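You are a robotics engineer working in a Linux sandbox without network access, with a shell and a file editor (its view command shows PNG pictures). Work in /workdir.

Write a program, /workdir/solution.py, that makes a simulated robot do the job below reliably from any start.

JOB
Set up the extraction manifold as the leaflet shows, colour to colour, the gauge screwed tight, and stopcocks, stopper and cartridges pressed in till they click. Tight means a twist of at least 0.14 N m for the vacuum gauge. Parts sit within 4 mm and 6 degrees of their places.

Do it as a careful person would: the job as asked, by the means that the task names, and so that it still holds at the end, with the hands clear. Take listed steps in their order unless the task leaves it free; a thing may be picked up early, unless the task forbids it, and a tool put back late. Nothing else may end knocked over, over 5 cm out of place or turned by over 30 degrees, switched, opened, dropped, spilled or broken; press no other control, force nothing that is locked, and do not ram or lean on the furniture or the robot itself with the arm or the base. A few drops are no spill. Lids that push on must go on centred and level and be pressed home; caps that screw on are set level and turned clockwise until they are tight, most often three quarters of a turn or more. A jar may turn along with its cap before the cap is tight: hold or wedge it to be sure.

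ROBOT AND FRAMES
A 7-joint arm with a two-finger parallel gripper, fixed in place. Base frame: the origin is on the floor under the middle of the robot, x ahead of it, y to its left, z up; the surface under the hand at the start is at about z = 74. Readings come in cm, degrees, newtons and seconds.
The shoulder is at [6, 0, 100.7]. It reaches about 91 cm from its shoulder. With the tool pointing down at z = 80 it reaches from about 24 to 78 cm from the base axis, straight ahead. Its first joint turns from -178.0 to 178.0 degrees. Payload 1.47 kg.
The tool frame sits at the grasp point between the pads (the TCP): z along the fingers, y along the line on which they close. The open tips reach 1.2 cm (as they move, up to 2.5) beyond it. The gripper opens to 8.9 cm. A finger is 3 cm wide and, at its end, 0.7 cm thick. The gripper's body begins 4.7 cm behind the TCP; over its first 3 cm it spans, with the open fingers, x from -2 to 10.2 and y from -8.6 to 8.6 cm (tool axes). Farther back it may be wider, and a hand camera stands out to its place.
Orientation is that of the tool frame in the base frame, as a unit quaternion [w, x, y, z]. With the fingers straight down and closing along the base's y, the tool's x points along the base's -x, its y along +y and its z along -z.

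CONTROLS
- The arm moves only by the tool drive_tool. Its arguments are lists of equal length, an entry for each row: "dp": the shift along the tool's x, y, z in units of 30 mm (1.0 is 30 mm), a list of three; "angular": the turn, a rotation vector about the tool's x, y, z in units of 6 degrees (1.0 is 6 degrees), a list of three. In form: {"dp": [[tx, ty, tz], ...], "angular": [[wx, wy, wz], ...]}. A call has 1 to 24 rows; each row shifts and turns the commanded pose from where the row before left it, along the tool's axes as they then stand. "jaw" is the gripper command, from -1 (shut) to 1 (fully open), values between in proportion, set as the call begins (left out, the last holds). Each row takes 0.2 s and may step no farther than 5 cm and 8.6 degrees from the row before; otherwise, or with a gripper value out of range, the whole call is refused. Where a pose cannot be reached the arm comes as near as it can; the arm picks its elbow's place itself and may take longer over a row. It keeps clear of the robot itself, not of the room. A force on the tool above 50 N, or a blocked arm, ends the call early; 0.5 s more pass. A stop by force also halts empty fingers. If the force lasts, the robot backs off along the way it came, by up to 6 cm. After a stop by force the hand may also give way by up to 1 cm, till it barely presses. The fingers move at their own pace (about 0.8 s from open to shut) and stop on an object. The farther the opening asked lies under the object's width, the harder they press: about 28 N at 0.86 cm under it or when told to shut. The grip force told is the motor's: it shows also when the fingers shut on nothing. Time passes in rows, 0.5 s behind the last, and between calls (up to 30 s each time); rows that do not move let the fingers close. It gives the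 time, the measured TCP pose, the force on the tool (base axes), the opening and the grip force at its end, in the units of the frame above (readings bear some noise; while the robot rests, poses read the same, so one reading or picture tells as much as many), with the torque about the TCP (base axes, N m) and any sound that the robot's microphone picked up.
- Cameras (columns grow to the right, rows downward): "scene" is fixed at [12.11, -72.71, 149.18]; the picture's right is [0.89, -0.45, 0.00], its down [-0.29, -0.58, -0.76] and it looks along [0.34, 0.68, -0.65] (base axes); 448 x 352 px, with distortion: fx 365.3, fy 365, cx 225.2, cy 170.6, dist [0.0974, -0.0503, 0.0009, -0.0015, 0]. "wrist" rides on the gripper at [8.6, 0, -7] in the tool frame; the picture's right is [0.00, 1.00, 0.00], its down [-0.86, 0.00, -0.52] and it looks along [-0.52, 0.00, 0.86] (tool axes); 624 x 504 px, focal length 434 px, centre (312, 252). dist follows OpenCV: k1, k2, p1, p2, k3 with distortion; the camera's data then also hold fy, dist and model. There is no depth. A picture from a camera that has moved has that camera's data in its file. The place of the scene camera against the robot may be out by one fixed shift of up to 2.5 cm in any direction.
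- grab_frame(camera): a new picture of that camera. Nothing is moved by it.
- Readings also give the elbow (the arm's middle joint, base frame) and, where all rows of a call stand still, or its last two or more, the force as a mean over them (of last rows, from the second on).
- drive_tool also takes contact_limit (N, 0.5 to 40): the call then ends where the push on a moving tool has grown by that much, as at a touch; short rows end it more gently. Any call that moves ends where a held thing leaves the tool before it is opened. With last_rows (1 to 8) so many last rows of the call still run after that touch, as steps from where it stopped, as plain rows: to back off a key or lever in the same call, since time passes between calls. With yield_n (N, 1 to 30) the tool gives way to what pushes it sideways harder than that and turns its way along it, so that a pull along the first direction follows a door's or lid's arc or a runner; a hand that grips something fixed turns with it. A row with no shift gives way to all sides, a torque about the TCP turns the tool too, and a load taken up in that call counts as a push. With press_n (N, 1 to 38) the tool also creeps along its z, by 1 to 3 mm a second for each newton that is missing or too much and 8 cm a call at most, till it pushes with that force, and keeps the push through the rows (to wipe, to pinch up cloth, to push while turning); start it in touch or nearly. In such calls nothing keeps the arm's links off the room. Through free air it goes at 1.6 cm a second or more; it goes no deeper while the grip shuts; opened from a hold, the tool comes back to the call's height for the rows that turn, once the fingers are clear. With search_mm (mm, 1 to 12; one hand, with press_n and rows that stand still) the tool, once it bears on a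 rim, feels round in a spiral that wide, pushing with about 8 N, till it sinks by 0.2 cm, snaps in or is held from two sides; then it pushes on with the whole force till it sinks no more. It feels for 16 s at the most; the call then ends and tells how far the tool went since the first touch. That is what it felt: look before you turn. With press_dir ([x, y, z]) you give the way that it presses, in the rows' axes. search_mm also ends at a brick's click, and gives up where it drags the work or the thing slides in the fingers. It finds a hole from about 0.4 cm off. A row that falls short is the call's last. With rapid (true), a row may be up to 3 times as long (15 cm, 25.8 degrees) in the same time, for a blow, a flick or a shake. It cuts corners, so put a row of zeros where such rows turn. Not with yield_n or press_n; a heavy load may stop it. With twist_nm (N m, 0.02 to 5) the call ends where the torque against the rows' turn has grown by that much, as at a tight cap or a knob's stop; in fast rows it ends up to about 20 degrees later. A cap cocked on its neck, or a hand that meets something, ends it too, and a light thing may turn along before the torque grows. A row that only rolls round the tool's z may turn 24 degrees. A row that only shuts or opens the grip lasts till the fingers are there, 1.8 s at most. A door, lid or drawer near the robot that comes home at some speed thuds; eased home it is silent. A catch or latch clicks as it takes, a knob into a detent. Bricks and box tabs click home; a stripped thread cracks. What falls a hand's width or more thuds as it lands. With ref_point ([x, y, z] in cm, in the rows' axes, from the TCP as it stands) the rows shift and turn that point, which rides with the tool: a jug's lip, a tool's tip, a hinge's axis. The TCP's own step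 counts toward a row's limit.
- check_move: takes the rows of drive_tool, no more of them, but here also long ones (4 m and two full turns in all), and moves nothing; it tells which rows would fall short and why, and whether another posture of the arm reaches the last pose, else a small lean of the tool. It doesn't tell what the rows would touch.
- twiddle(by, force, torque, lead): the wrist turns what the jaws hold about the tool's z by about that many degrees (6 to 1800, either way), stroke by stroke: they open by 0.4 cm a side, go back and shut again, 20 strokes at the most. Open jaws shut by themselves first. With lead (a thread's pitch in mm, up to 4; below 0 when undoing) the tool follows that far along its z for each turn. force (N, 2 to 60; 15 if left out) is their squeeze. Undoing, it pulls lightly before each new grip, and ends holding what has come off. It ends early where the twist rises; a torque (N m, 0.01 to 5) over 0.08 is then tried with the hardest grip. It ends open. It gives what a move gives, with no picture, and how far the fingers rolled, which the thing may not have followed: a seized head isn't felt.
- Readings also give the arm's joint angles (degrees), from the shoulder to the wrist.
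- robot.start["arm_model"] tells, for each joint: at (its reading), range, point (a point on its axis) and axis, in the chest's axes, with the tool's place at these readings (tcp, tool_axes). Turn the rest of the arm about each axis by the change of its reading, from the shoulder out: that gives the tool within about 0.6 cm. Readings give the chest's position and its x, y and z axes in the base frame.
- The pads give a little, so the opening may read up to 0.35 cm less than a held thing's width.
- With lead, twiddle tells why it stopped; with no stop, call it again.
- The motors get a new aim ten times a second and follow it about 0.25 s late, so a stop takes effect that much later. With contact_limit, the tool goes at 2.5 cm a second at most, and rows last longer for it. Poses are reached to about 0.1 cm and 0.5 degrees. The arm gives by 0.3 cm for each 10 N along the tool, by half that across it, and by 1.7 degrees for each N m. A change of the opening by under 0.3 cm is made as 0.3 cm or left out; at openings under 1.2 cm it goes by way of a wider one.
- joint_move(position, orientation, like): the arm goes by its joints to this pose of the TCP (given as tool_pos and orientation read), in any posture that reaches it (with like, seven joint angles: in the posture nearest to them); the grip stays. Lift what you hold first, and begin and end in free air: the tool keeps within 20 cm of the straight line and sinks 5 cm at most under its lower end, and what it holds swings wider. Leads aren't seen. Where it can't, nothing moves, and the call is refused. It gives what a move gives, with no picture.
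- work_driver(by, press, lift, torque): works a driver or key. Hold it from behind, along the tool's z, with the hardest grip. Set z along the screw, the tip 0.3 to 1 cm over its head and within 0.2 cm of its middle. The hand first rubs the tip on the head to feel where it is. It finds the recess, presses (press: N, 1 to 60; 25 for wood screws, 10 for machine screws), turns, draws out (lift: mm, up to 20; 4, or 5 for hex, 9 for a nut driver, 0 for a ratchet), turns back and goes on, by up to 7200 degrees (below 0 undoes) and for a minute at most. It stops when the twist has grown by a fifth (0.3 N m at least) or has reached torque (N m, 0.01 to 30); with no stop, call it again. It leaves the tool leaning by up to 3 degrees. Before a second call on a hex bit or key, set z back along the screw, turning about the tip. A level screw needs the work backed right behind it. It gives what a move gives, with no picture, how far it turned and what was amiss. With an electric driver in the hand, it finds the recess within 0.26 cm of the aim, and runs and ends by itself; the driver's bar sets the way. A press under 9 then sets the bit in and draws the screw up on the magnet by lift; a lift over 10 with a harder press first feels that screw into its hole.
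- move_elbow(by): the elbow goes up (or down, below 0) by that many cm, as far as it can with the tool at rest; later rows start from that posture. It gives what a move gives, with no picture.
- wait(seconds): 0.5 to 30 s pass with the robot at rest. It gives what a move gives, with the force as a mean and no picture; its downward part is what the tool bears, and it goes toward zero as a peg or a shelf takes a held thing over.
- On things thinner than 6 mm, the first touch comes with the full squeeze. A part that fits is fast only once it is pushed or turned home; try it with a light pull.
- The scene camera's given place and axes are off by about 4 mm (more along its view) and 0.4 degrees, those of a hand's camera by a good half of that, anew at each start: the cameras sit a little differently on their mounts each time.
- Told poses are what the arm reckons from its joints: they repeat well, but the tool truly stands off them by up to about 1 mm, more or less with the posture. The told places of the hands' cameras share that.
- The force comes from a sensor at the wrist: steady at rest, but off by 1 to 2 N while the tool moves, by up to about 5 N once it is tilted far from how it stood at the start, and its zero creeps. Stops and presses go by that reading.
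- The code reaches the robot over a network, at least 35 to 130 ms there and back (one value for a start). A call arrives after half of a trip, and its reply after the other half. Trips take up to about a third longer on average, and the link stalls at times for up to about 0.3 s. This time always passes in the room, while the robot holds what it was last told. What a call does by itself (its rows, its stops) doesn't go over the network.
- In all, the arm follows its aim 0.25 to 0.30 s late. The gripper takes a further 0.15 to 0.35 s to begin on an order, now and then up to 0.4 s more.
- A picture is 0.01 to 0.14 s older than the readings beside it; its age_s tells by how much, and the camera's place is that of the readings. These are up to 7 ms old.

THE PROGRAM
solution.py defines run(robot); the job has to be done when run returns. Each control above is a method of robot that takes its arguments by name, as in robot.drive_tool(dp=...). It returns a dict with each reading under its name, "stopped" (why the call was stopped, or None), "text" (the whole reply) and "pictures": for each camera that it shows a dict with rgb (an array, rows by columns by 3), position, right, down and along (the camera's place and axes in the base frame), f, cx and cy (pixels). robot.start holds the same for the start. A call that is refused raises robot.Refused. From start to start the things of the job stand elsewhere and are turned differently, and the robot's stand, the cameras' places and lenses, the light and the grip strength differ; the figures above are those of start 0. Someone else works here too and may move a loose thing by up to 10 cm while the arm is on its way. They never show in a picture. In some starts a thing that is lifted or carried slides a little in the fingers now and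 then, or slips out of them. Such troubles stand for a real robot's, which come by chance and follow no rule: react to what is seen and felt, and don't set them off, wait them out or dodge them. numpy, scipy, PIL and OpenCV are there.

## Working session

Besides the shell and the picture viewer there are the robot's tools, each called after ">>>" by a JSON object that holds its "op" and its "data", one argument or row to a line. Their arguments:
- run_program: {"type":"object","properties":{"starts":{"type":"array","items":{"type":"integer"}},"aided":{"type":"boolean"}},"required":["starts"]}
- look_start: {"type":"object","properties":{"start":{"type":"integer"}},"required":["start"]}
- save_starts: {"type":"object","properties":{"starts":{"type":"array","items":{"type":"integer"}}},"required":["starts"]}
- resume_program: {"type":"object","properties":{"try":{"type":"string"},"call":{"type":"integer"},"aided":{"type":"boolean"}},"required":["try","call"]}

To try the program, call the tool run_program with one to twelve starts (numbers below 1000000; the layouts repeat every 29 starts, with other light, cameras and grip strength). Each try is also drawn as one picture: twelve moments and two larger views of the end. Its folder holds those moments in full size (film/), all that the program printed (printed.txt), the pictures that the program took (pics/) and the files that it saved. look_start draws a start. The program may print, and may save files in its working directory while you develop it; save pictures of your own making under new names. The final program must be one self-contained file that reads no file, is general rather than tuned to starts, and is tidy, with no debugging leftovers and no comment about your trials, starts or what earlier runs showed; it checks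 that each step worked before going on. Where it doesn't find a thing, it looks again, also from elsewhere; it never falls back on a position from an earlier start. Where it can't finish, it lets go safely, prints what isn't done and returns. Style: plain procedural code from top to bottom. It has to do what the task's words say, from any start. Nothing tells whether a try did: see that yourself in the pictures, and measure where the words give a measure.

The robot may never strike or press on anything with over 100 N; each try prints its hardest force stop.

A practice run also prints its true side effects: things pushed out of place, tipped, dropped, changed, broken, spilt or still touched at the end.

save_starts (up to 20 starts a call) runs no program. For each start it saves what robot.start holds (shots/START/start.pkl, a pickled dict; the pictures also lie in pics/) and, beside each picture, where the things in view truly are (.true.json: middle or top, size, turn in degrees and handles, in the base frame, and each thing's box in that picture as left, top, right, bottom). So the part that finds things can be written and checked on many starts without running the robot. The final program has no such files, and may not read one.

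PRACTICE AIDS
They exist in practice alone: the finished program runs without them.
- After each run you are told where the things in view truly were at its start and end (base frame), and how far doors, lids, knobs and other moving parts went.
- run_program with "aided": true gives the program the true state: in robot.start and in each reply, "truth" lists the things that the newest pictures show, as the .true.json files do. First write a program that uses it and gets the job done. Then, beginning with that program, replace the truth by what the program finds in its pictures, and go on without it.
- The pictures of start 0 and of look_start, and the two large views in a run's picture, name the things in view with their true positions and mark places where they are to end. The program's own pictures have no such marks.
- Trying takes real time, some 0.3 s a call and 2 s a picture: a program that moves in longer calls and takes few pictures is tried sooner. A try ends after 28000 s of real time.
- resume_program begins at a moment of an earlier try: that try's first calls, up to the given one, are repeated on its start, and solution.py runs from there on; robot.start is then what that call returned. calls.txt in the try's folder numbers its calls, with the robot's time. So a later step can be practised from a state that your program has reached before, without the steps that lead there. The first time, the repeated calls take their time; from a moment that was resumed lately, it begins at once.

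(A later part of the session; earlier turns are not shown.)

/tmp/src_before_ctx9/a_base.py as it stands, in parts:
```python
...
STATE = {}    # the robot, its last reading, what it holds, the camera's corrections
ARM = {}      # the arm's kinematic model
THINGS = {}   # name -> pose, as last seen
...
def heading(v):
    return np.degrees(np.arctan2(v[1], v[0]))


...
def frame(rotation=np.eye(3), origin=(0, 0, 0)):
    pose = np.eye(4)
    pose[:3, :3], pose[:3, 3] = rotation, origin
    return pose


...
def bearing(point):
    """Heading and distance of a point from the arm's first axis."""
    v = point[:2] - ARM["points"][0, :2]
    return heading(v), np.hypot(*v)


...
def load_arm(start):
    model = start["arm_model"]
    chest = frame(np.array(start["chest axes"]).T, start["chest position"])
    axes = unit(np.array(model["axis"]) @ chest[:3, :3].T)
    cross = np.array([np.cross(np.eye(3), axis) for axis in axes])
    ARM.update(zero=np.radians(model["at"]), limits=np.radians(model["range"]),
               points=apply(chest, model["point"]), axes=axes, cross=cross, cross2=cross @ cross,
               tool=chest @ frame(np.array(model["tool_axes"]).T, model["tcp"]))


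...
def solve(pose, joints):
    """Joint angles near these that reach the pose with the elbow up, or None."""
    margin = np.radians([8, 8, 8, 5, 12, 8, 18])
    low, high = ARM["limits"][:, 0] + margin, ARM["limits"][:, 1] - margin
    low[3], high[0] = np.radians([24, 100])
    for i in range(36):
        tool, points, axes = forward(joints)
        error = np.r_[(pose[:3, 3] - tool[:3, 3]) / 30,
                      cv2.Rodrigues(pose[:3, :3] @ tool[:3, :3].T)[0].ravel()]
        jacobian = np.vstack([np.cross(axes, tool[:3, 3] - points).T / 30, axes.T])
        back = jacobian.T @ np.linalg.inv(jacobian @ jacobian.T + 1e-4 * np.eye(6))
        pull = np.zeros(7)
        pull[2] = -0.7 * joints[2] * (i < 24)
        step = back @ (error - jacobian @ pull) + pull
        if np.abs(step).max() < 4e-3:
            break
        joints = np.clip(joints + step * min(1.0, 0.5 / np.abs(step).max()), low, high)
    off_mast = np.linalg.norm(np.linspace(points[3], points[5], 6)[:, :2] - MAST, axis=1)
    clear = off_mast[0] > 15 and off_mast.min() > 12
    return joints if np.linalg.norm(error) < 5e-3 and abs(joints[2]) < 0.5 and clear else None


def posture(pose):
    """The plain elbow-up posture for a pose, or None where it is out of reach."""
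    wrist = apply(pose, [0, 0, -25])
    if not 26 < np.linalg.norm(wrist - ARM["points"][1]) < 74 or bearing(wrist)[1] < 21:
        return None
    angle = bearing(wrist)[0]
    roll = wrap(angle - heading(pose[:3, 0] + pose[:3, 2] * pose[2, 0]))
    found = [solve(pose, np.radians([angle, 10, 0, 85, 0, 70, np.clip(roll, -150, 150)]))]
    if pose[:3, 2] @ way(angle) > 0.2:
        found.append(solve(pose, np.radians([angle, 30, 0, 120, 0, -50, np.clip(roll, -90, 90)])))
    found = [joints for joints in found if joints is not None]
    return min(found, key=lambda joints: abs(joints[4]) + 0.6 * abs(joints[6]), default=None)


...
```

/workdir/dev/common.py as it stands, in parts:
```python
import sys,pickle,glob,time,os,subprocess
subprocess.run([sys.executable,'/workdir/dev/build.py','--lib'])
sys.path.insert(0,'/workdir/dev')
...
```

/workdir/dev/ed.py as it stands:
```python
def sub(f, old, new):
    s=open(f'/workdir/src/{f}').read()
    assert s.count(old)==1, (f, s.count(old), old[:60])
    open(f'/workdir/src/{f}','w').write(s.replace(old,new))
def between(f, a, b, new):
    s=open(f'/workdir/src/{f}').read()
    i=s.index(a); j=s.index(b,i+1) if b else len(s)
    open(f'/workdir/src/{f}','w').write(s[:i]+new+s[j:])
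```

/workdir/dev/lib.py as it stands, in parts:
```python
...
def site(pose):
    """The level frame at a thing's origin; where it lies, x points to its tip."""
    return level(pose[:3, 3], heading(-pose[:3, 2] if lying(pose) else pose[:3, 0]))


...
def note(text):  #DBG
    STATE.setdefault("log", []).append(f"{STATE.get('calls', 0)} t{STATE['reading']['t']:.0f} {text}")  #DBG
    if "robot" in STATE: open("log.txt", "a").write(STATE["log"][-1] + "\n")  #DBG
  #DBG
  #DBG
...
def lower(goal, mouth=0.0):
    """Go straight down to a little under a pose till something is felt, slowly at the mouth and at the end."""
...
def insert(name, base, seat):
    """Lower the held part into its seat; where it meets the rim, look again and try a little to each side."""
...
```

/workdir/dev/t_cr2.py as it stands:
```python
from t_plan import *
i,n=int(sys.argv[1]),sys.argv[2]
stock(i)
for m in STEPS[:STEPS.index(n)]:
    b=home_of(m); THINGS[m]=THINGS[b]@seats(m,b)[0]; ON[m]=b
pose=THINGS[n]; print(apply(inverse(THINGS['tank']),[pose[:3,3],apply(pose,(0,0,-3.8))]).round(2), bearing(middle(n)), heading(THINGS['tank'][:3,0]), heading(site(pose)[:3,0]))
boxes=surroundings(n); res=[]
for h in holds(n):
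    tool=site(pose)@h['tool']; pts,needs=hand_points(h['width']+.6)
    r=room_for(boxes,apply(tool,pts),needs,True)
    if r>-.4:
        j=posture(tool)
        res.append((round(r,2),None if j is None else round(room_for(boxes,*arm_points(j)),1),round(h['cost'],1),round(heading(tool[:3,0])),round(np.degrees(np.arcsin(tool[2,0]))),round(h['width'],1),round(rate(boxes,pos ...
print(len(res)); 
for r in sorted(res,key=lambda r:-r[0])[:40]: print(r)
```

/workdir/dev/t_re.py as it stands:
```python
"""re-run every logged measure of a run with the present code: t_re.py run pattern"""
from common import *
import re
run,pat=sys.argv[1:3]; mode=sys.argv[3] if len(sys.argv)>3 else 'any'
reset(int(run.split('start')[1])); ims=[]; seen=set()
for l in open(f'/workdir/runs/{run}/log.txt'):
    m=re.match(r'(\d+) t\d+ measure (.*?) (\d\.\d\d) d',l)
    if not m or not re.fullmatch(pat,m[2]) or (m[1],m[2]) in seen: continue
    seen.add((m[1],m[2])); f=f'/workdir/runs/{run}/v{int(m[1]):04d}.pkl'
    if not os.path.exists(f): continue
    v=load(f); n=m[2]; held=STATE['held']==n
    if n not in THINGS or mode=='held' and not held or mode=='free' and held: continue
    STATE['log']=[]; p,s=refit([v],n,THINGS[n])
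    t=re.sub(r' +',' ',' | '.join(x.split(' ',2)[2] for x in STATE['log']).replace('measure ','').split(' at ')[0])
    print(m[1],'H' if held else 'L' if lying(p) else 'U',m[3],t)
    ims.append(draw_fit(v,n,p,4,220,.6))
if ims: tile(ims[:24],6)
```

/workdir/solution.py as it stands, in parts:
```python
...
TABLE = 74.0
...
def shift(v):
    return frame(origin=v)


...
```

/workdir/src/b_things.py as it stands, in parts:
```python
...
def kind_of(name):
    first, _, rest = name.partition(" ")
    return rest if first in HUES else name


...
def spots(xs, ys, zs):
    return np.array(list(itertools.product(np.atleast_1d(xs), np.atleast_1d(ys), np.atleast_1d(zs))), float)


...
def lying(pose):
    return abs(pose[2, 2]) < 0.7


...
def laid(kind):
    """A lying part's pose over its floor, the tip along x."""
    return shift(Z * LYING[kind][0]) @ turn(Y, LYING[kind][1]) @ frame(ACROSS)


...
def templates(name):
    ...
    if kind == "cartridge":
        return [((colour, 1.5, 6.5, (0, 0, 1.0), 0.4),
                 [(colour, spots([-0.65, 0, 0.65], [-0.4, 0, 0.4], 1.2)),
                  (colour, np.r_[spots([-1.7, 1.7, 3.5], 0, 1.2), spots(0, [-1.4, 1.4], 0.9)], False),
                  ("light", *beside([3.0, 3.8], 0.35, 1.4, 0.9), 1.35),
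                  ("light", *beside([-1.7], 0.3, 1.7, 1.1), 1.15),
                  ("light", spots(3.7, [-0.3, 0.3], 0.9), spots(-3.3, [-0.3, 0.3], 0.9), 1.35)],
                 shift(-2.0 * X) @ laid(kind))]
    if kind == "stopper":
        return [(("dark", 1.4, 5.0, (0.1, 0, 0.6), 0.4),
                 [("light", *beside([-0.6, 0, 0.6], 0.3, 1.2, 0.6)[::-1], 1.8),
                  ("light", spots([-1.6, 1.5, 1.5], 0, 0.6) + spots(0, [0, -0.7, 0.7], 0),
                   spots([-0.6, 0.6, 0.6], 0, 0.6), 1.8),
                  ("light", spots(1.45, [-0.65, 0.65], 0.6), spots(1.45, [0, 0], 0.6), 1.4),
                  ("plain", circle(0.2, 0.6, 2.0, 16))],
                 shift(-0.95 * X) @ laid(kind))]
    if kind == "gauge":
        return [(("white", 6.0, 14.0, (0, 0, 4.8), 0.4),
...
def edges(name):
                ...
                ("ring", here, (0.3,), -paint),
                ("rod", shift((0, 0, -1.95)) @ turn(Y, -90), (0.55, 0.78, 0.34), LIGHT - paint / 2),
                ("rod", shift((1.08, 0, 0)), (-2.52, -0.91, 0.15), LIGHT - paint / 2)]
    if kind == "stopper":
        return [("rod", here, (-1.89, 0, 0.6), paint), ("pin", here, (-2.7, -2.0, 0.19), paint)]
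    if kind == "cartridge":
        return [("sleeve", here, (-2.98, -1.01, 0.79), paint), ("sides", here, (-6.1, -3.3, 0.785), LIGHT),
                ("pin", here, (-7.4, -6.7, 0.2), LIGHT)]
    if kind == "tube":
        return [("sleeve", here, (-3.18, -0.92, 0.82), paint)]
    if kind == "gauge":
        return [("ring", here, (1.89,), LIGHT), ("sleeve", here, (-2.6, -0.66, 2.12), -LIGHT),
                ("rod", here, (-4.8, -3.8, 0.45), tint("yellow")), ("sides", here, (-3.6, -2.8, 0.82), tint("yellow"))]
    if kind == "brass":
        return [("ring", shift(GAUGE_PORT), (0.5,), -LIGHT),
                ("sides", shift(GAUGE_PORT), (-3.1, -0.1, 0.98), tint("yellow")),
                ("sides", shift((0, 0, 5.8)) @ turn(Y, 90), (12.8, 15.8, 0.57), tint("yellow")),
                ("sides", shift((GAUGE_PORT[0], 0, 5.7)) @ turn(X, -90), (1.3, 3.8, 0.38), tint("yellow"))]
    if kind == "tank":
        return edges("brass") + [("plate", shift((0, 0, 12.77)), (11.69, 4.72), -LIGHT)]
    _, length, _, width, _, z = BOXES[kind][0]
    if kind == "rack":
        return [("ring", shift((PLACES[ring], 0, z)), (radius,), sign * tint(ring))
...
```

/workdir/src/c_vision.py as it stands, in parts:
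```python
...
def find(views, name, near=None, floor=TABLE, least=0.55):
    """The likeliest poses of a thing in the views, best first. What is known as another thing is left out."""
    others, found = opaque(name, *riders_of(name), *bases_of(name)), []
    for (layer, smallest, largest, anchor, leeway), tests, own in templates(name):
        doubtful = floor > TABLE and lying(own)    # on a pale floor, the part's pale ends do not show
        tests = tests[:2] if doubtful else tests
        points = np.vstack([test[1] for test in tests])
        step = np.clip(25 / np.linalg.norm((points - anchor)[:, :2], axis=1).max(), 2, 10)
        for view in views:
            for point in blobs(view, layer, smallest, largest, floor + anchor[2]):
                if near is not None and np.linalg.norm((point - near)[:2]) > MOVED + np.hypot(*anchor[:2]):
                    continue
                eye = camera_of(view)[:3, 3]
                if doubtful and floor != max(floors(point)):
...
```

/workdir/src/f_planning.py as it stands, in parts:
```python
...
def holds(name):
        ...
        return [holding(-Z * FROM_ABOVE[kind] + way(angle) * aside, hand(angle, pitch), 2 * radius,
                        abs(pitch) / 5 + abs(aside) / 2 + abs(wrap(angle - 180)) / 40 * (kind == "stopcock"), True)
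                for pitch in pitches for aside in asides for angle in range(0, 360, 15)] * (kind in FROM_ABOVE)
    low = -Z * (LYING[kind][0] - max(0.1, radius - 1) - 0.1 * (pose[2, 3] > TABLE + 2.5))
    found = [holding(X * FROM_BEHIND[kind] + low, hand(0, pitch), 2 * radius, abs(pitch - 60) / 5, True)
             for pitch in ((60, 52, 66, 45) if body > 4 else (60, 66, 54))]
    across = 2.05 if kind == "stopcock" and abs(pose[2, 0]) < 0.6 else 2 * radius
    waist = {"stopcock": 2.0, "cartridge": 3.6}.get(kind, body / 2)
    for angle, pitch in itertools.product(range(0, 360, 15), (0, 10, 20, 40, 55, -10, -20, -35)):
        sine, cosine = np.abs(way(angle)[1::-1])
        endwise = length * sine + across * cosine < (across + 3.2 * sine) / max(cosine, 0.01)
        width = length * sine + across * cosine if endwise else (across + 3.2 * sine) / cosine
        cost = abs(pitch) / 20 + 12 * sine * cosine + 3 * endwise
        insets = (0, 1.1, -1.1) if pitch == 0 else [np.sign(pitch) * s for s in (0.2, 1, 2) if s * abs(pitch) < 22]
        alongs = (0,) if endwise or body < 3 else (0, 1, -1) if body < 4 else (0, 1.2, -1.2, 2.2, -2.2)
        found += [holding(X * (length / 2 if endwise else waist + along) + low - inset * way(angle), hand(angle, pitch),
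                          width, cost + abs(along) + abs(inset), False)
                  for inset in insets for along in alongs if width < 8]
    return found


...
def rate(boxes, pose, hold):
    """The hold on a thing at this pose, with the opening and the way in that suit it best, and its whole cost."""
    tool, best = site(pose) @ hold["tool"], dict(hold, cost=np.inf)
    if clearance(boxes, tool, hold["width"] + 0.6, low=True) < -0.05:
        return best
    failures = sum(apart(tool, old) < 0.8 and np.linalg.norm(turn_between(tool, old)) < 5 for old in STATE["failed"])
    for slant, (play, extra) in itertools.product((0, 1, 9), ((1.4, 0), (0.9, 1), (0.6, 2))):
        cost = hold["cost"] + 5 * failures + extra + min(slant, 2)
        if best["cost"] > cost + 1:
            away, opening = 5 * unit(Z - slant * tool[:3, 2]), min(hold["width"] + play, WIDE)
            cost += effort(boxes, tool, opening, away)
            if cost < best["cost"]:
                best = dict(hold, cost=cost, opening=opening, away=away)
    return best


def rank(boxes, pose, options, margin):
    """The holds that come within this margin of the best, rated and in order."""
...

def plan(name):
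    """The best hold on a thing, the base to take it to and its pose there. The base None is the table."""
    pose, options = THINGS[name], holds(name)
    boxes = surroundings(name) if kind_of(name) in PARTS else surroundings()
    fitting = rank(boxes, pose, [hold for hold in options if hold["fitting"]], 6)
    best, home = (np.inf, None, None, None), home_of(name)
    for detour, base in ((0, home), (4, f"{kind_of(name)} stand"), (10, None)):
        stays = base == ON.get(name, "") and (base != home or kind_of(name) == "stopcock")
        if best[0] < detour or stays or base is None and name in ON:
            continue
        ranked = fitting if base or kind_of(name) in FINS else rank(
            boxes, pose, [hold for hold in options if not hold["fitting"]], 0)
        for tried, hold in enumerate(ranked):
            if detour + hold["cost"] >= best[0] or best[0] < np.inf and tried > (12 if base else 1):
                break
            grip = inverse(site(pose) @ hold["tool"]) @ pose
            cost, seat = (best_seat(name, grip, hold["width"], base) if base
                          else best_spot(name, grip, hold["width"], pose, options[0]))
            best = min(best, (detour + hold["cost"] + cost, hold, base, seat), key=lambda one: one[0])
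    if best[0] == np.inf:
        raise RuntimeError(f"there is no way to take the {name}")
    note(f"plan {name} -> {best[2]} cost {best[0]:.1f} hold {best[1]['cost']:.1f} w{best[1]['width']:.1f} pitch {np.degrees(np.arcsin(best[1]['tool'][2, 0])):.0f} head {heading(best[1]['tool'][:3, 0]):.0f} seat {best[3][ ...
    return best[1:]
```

```bash
cd /workdir; head -8 runs/016_start1/reach.txt | cut -c1-400; python - <<'EOF'
import re
for l in open('/workdir/runs/016_start1/reach.txt'):
    if l.startswith('rel'): print('\n'+l.strip()); continue
    p=l.split(' ',4)
    if p[0].isdigit(): print(f"{p[1]}/{p[2]}:{p[3][0]}{'ok' if 'short' not in p[4] or 'no row' in p[4].lower() else 'X'}",end=' ')
EOF
grep short runs/016_start1/reach.txt | cut -c1-330 | awk 'NR%6==1' | head -8
```

```text
[[-175.0, 175.0], [-116.0, 118.0], [-175.0, 175.0], [-3.0, 181.0], [-175.0, 175.0], [-95.0, 178.0], [-175.0, 175.0]]
rel 0 [-5.6, -23.3, -0.4, 127.7, 0.0, 75.5, 0.0]
0 24 0 False every row is in reach
0 24 10 False every row is in reach
0 24 20 False would fall short: row 1 (row 1: the arm would meet the robot's body; short by 3.9 cm and 3.0 degrees; another posture of the arm reaches the last pose)
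0 24 30 False would fall short: row 1 (row 1: the arm would meet the robot's body; short by 8.2 cm and 8.0 degrees; no clear posture reaches the last pose from here; it does with the tool turned by [13.0, -1.0, 7.0] degrees about the base axes)
0 24 40 False would fall short: row 1 (row 1: joint 4 at its end (1 is at the shoulder); short by 11.1 cm and 14.0 degrees; no clear posture reaches the last pose from here; it does with the tool turned by [-7.0, 11.0, -7.0] degrees about the base axes)
0 27 0 True every row is in reach

rel 0 [-5.6, -23.3, -0.4, 127.7, 0.0, 75.5, 0.0]
24/0:Fok 24/10:Fok 24/20:FX 24/30:FX 24/40:FX 27/0:Tok 27/10:Fok 27/20:Fok 27/30:Fok 27/40:FX 30/0:Tok 30/10:Fok 30/20:Fok 30/30:Fok 30/40:Fok 33/0:Tok 33/10:Tok 33/20:Fok 33/30:Fok 33/40:Fok 
rel 150 [38.5, -29.8, -35.5, 127.0, -17.1, 78.5, -133.8]
24/0:Fok 24/10:Fok 24/20:Fok 24/30:FX 24/40:FX 27/0:Tok 27/10:Fok 27/20:Fok 27/30:Fok 27/40:Fok 30/0:Tok 30/10:Fok 30/20:Fok 30/30:Fok 30/40:Fok 33/0:Tok 33/10:Tok 33/20:Fok 33/30:Fok 33/40:Fok 
rel 165 [41.8, -30.8, -37.8, 126.8, -18.7, 79.1, -147.3]
24/0:Fok 24/10:Fok 24/20:FX 24/30:FX 24/40:FX 27/0:Fok 27/10:Fok 27/20:Fok 27/30:Fok 27/40:Fok 30/0:Fok 30/10:Fok 30/20:Fok 30/30:Fok 30/40:Fok 33/0:Fok 33/10:Tok 33/20:Fok 33/30:Fok 33/40:Fok 
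rel 174 [43.7, -31.6, -39.1, 126.8, -19.7, 79.5, -155.4]
24/0:Fok 24/10:Fok 24/20:FX 24/30:FX 24/40:FX 27/0:Fok 27/10:Fok 27/20:Fok 27/30:Fok 27/40:FX 30/0:Fok 30/10:Fok 30/20:Fok 30/30:Fok 30/40:Fok 33/0:Fok 33/10:Fok 33/20:Fok 33/30:Fok 33/40:Fok 0 24 20 False would fall short: row 1 (row 1: the arm would meet the robot's body; short by 3.9 cm and 3.0 degrees; another posture of the arm reaches the last pose)
165 24 20 False would fall short: row 1 (row 1: the arm would meet the robot's body; short by 3.2 cm and 2.0 degrees; another posture of the arm reaches the last pose)
174 27 40 False would fall short: row 1 (row 1: the arm would meet the robot's body; short by 9.6 cm and 13.0 degrees; no clear posture reaches the last pose from here; it does with the tool turned by [-11.0, 2.0, -10.0] degrees about the base axes)
```

```bash
cd /workdir; python - <<'EOF'
import sys; sys.path.insert(0,'/workdir/dev')
from ed import *
sub('a_base.py','''    margin = np.radians([8, 8, 8, 5, 12, 8, 18])
    low, high = ARM["limits"][:, 0] + margin, ARM["limits"][:, 1] - margin
    low[3], high[0] = np.radians([24, 100])
''','''    margin = np.radians([8, 8, 8, 5, 12, 8, 18 * ARM["ease"]])
    low, high = ARM["limits"][:, 0] + margin, ARM["limits"][:, 1] - margin
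    low[3], high[0] = np.radians([6 + 18 * ARM["ease"], 100])
''')
sub('a_base.py','''    if not 26 < np.linalg.norm(wrist - ARM["points"][1]) < 74 or bearing(wrist)[1] < 21:
''','''    nearest = 15 + 6 * ARM["ease"]
    if not 1.2 * nearest < np.linalg.norm(wrist - ARM["points"][1]) < 74 or bearing(wrist)[1] < nearest:
''')
sub('a_base.py','''tool=chest @ frame(np.array(model["tool_axes"]).T, model["tcp"]))''','''tool=chest @ frame(np.array(model["tool_axes"]).T, model["tcp"]), ease=1)''')
sub('a_base.py',"# the arm's kinematic model","# the arm's kinematic model; with an ease of 0 it may fold up tightly")
sub('f_planning.py','(0, 10, 20, 40, 55, -10, -20, -35)','(0, 10, 20, 40, 55, -10, -20, -27, -35)')
sub('f_planning.py','''[np.sign(pitch) * s for s in (0.2, 1, 2) if s * abs(pitch) < 22]''','''(0.2 * np.sign(pitch), 11 / pitch, 21 / pitch)''')
sub('f_planning.py','''def plan(name):
    """The best hold on a thing, the base to take it to and its pose there. The base None is the table."""
''','''def best_move(name):
    """The cost of the best hold on a thing, that hold, the base to take it to and its pose there."""
''')
between('f_planning.py','''    if best[0] == np.inf:''',None,'''    return best


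def plan(name):
    """The next move of a thing: the hold, the base (None for the table) and the pose there."""
    for ease in (1, 0):
        ARM["ease"] = ease
        cost, hold, base, seat = best_move(name)
        if cost < np.inf:
            note(f"plan {name} -> {base} cost {cost:.1f} ease {ease} hold {hold['cost']:.1f} w{hold['width']:.1f} pitch {np.degrees(np.arcsin(hold['tool'][2, 0])):.0f} head {heading(hold['tool'][:3, 0]):.0f} seat {seat[:3, 3].round(1)} {heading(site(seat)[:3, 0]):.0f}")  #DBG
            return hold, base, seat
    raise RuntimeError(f"there is no way to take the {name}")
''')
EOF
cd dev; cat >> t_cr2.py <<'EOF'
print(plan(n)[1], STATE['log'][-1])
EOF
sed -i 's/^for r in sorted(res.*//' t_cr2.py; time python t_cr2.py 1 'yellow stopcock'; python t_cr2.py 7 'yellow stopcock';python t_cr2.py 12 'green stopcock'; python t_re.py 015_start0 '.*(cartridge|stopcock|stopper)' free | awk '{print $2,$3,$0}' | cut -c1-110 | awk 'NR%3==0' | head -50
```

```text
[[ 8.13 -7.52  0.6 ]
 [ 4.33 -7.48  0.6 ]] (np.float64(-6.578830740744285), np.float64(33.06335696919842)) -88.17403506711665 91.16159558775631
52
None 0 t0 plan yellow stopcock -> None cost 25.3 ease 0 hold 11.9 w4.2 pitch 40 head -75 seat [49.4 28.  74.6] 33
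[[31.51 -1.63  0.6 ]
 [34.82  0.24  0.6 ]] (np.float64(-24.14200210226089), np.float64(50.2771048139293)) -88.27845800682677 -58.839990490197195
24
None 0 t0 plan yellow stopcock -> None cost 23.9 ease 1 hold 10.9 w4.3 pitch 0 head 60 seat [62.1 30.7 74.6] -63
[[ 0.19  6.53  0.6 ]
 [-0.02 10.32  0.6 ]] (np.float64(56.06207962915165), np.float64(61.918521019841826)) -44.92751191103683 48.1933889219084
97
None 0 t0 plan green stopcock -> None cost 14.1 ease 1 hold 2.7 w2.0 pitch -20 head -0 seat [14.7 60.1 74.6] 82
L 0.76 545 L 0.76 stopper 0.81 d[ 0.03 0.23 -0.01] r[-0.1 0. 0.2]
L 0.72 593 L 0.72 red stopcock 0.88 d[ 0.09 0.13 -0. ] r[ 1.64e+02 -8.00e-01 1.00e-01]
L 0.69 606 L 0.69 red stopcock 0.85 d[ 0.1 0.05 -0.01] r[ 1.2 -0. -0.2]
L 0.74 633 L 0.74 red stopcock 0.90 d[ 0.09 -0.02 -0.01] r[-21.9 -0. 0.2]
U 0.68 708 U 0.68 red stopcock 0.82 d[ 0.12 -0.15 0.01] r[ 0. 0. -5.5]
U 0.67 742 U 0.67 red stopcock 0.63 d[-0.03 -0. 0. ] r[-0. -0. -0.2]
L 0.88 767 L 0.88 yellow stopcock 0.88 d[0.12 0.19 0.01] r[-1.4 0.2 -0.9]
U 0.72 830 U 0.72 yellow stopcock 0.73 d[0.19 0.01 0.03] r[ 0. 0. -1.9]
L 0.72 866 L 0.72 green stopcock 0.82 d[-0.16 -0.19 -0.01] r[-164.5 -2.7 0.3]
L 0.67 891 L 0.67 green stopcock 0.84 d[ 0.11 -0.01 -0.01] r[-4.1 -0. 0.3]
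U 0.79 936 U 0.79 green stopcock 0.86 d[0.03 0.02 0.01] r[ 0.1 -0. -2.7]
L 0.61 968 L 0.61 blue stopcock 0.75 d[0.04 0.01 0. ] r[ 3.4 -0. -0.1]
U 0.70 1045 U 0.70 blue stopcock 0.82 d[ 0.07 -0.2 0.02] r[ 0. 0. -10.1]
U 0.63 1076 U 0.63 blue stopcock 0.71 d[ 0.01 -0.01 -0.02] r[-0. 0. 0.8]
L 0.73 1102 L 0.73 purple stopcock 0.86 d[ 0.07 0.16 -0. ] r[-0.8 -0. 0.4]
U 0.78 1134 U 0.78 purple stopcock 0.77 d[-0.1 0.05 0.03] r[ 0. -0. 3.1]
L 0.94 1166 L 0.94 red cartridge 1.00 d[ 0.02 -0.28 0.02] r[-2.3 -0. -1.1]
L 0.93 1190 L 0.93 red cartridge 0.96 d[ 0.04 -0.01 0.04] r[ 0.8 -0.1 0.1]
L 0.91 1300 L 0.91 red cartridge 0.97 d[0.1 0.01 0.02] r[ 0.1 -0. 0. ]
L 0.93 1403 L 0.93 red cartridge 0.97 d[ 0.07 -0. 0.02] r[-0.3 -0. -0.1]
U 0.84 1482 U 0.84 red cartridge 0.92 d[-0.15 0.03 0. ] r[ 0.2 -0.1 0. ]
L 0.91 1509 L 0.91 yellow cartridge 0.97 d[0.03 0.41 0.02] r[-2.9 -0. -0.8]
L 0.90 1615 L 0.90 yellow cartridge 0.97 d[0.13 0. 0.01] r[-0.7 -0. -0.2]
L 0.91 1721 L 0.91 yellow cartridge 0.97 d[-0.17 0.02 0.02] r[-0.1 -0. -0. ]
L 0.93 1826 L 0.93 yellow cartridge 0.97 d[0.06 0.03 0.02] r[ 0.3 -0. 0.1]
L 0.91 1930 L 0.91 yellow cartridge 0.97 d[-0.11 0. 0. ] r[-0.5 -0. -0.2]
L 0.91 2036 L 0.91 yellow cartridge 0.97 d[ 0.09 -0.01 0.01] r[-0.8 -0. -0.2]
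real	0m8.711s
user	0m7.952s
sys	0m0.769s
```

```bash
cd /workdir; python - <<'EOF'
import sys; sys.path.insert(0,'/workdir/dev')
from ed import *
sub('b_things.py','''    if kind == "stopper":
        return [(("dark", 1.4''','''    if kind == "tube":
        return [((colour, 2.0, 7.0, (0, 0, 0.8), 0.4),
                 [(colour, spots([-0.8, 0, 0.8], [-0.4, 0, 0.4], 1.1)),
                  (colour, np.r_[spots([-1.8, 1.8], [-0.4, 0.4], 1.0), spots([-0.7, 0.7], [-1.3, 1.3], 0.8)], False)],
                 shift(-2.05 * X) @ laid(kind))]
    if kind == "stopper":
        return [(("dark", 1.4''')
sub('c_vision.py','''        doubtful = floor > TABLE and lying(own)    # on a pale floor, the part's pale ends do not show
''','''        doubtful = lying(own) and floor > TABLE or kind_of(name) == "tube"    # its pale ends may not show
''')
EOF
python dev/build.py; python -m pyflakes solution.py 2>&1 | head
```

```text
1708 lines
python3.13: No module named pyflakes
```

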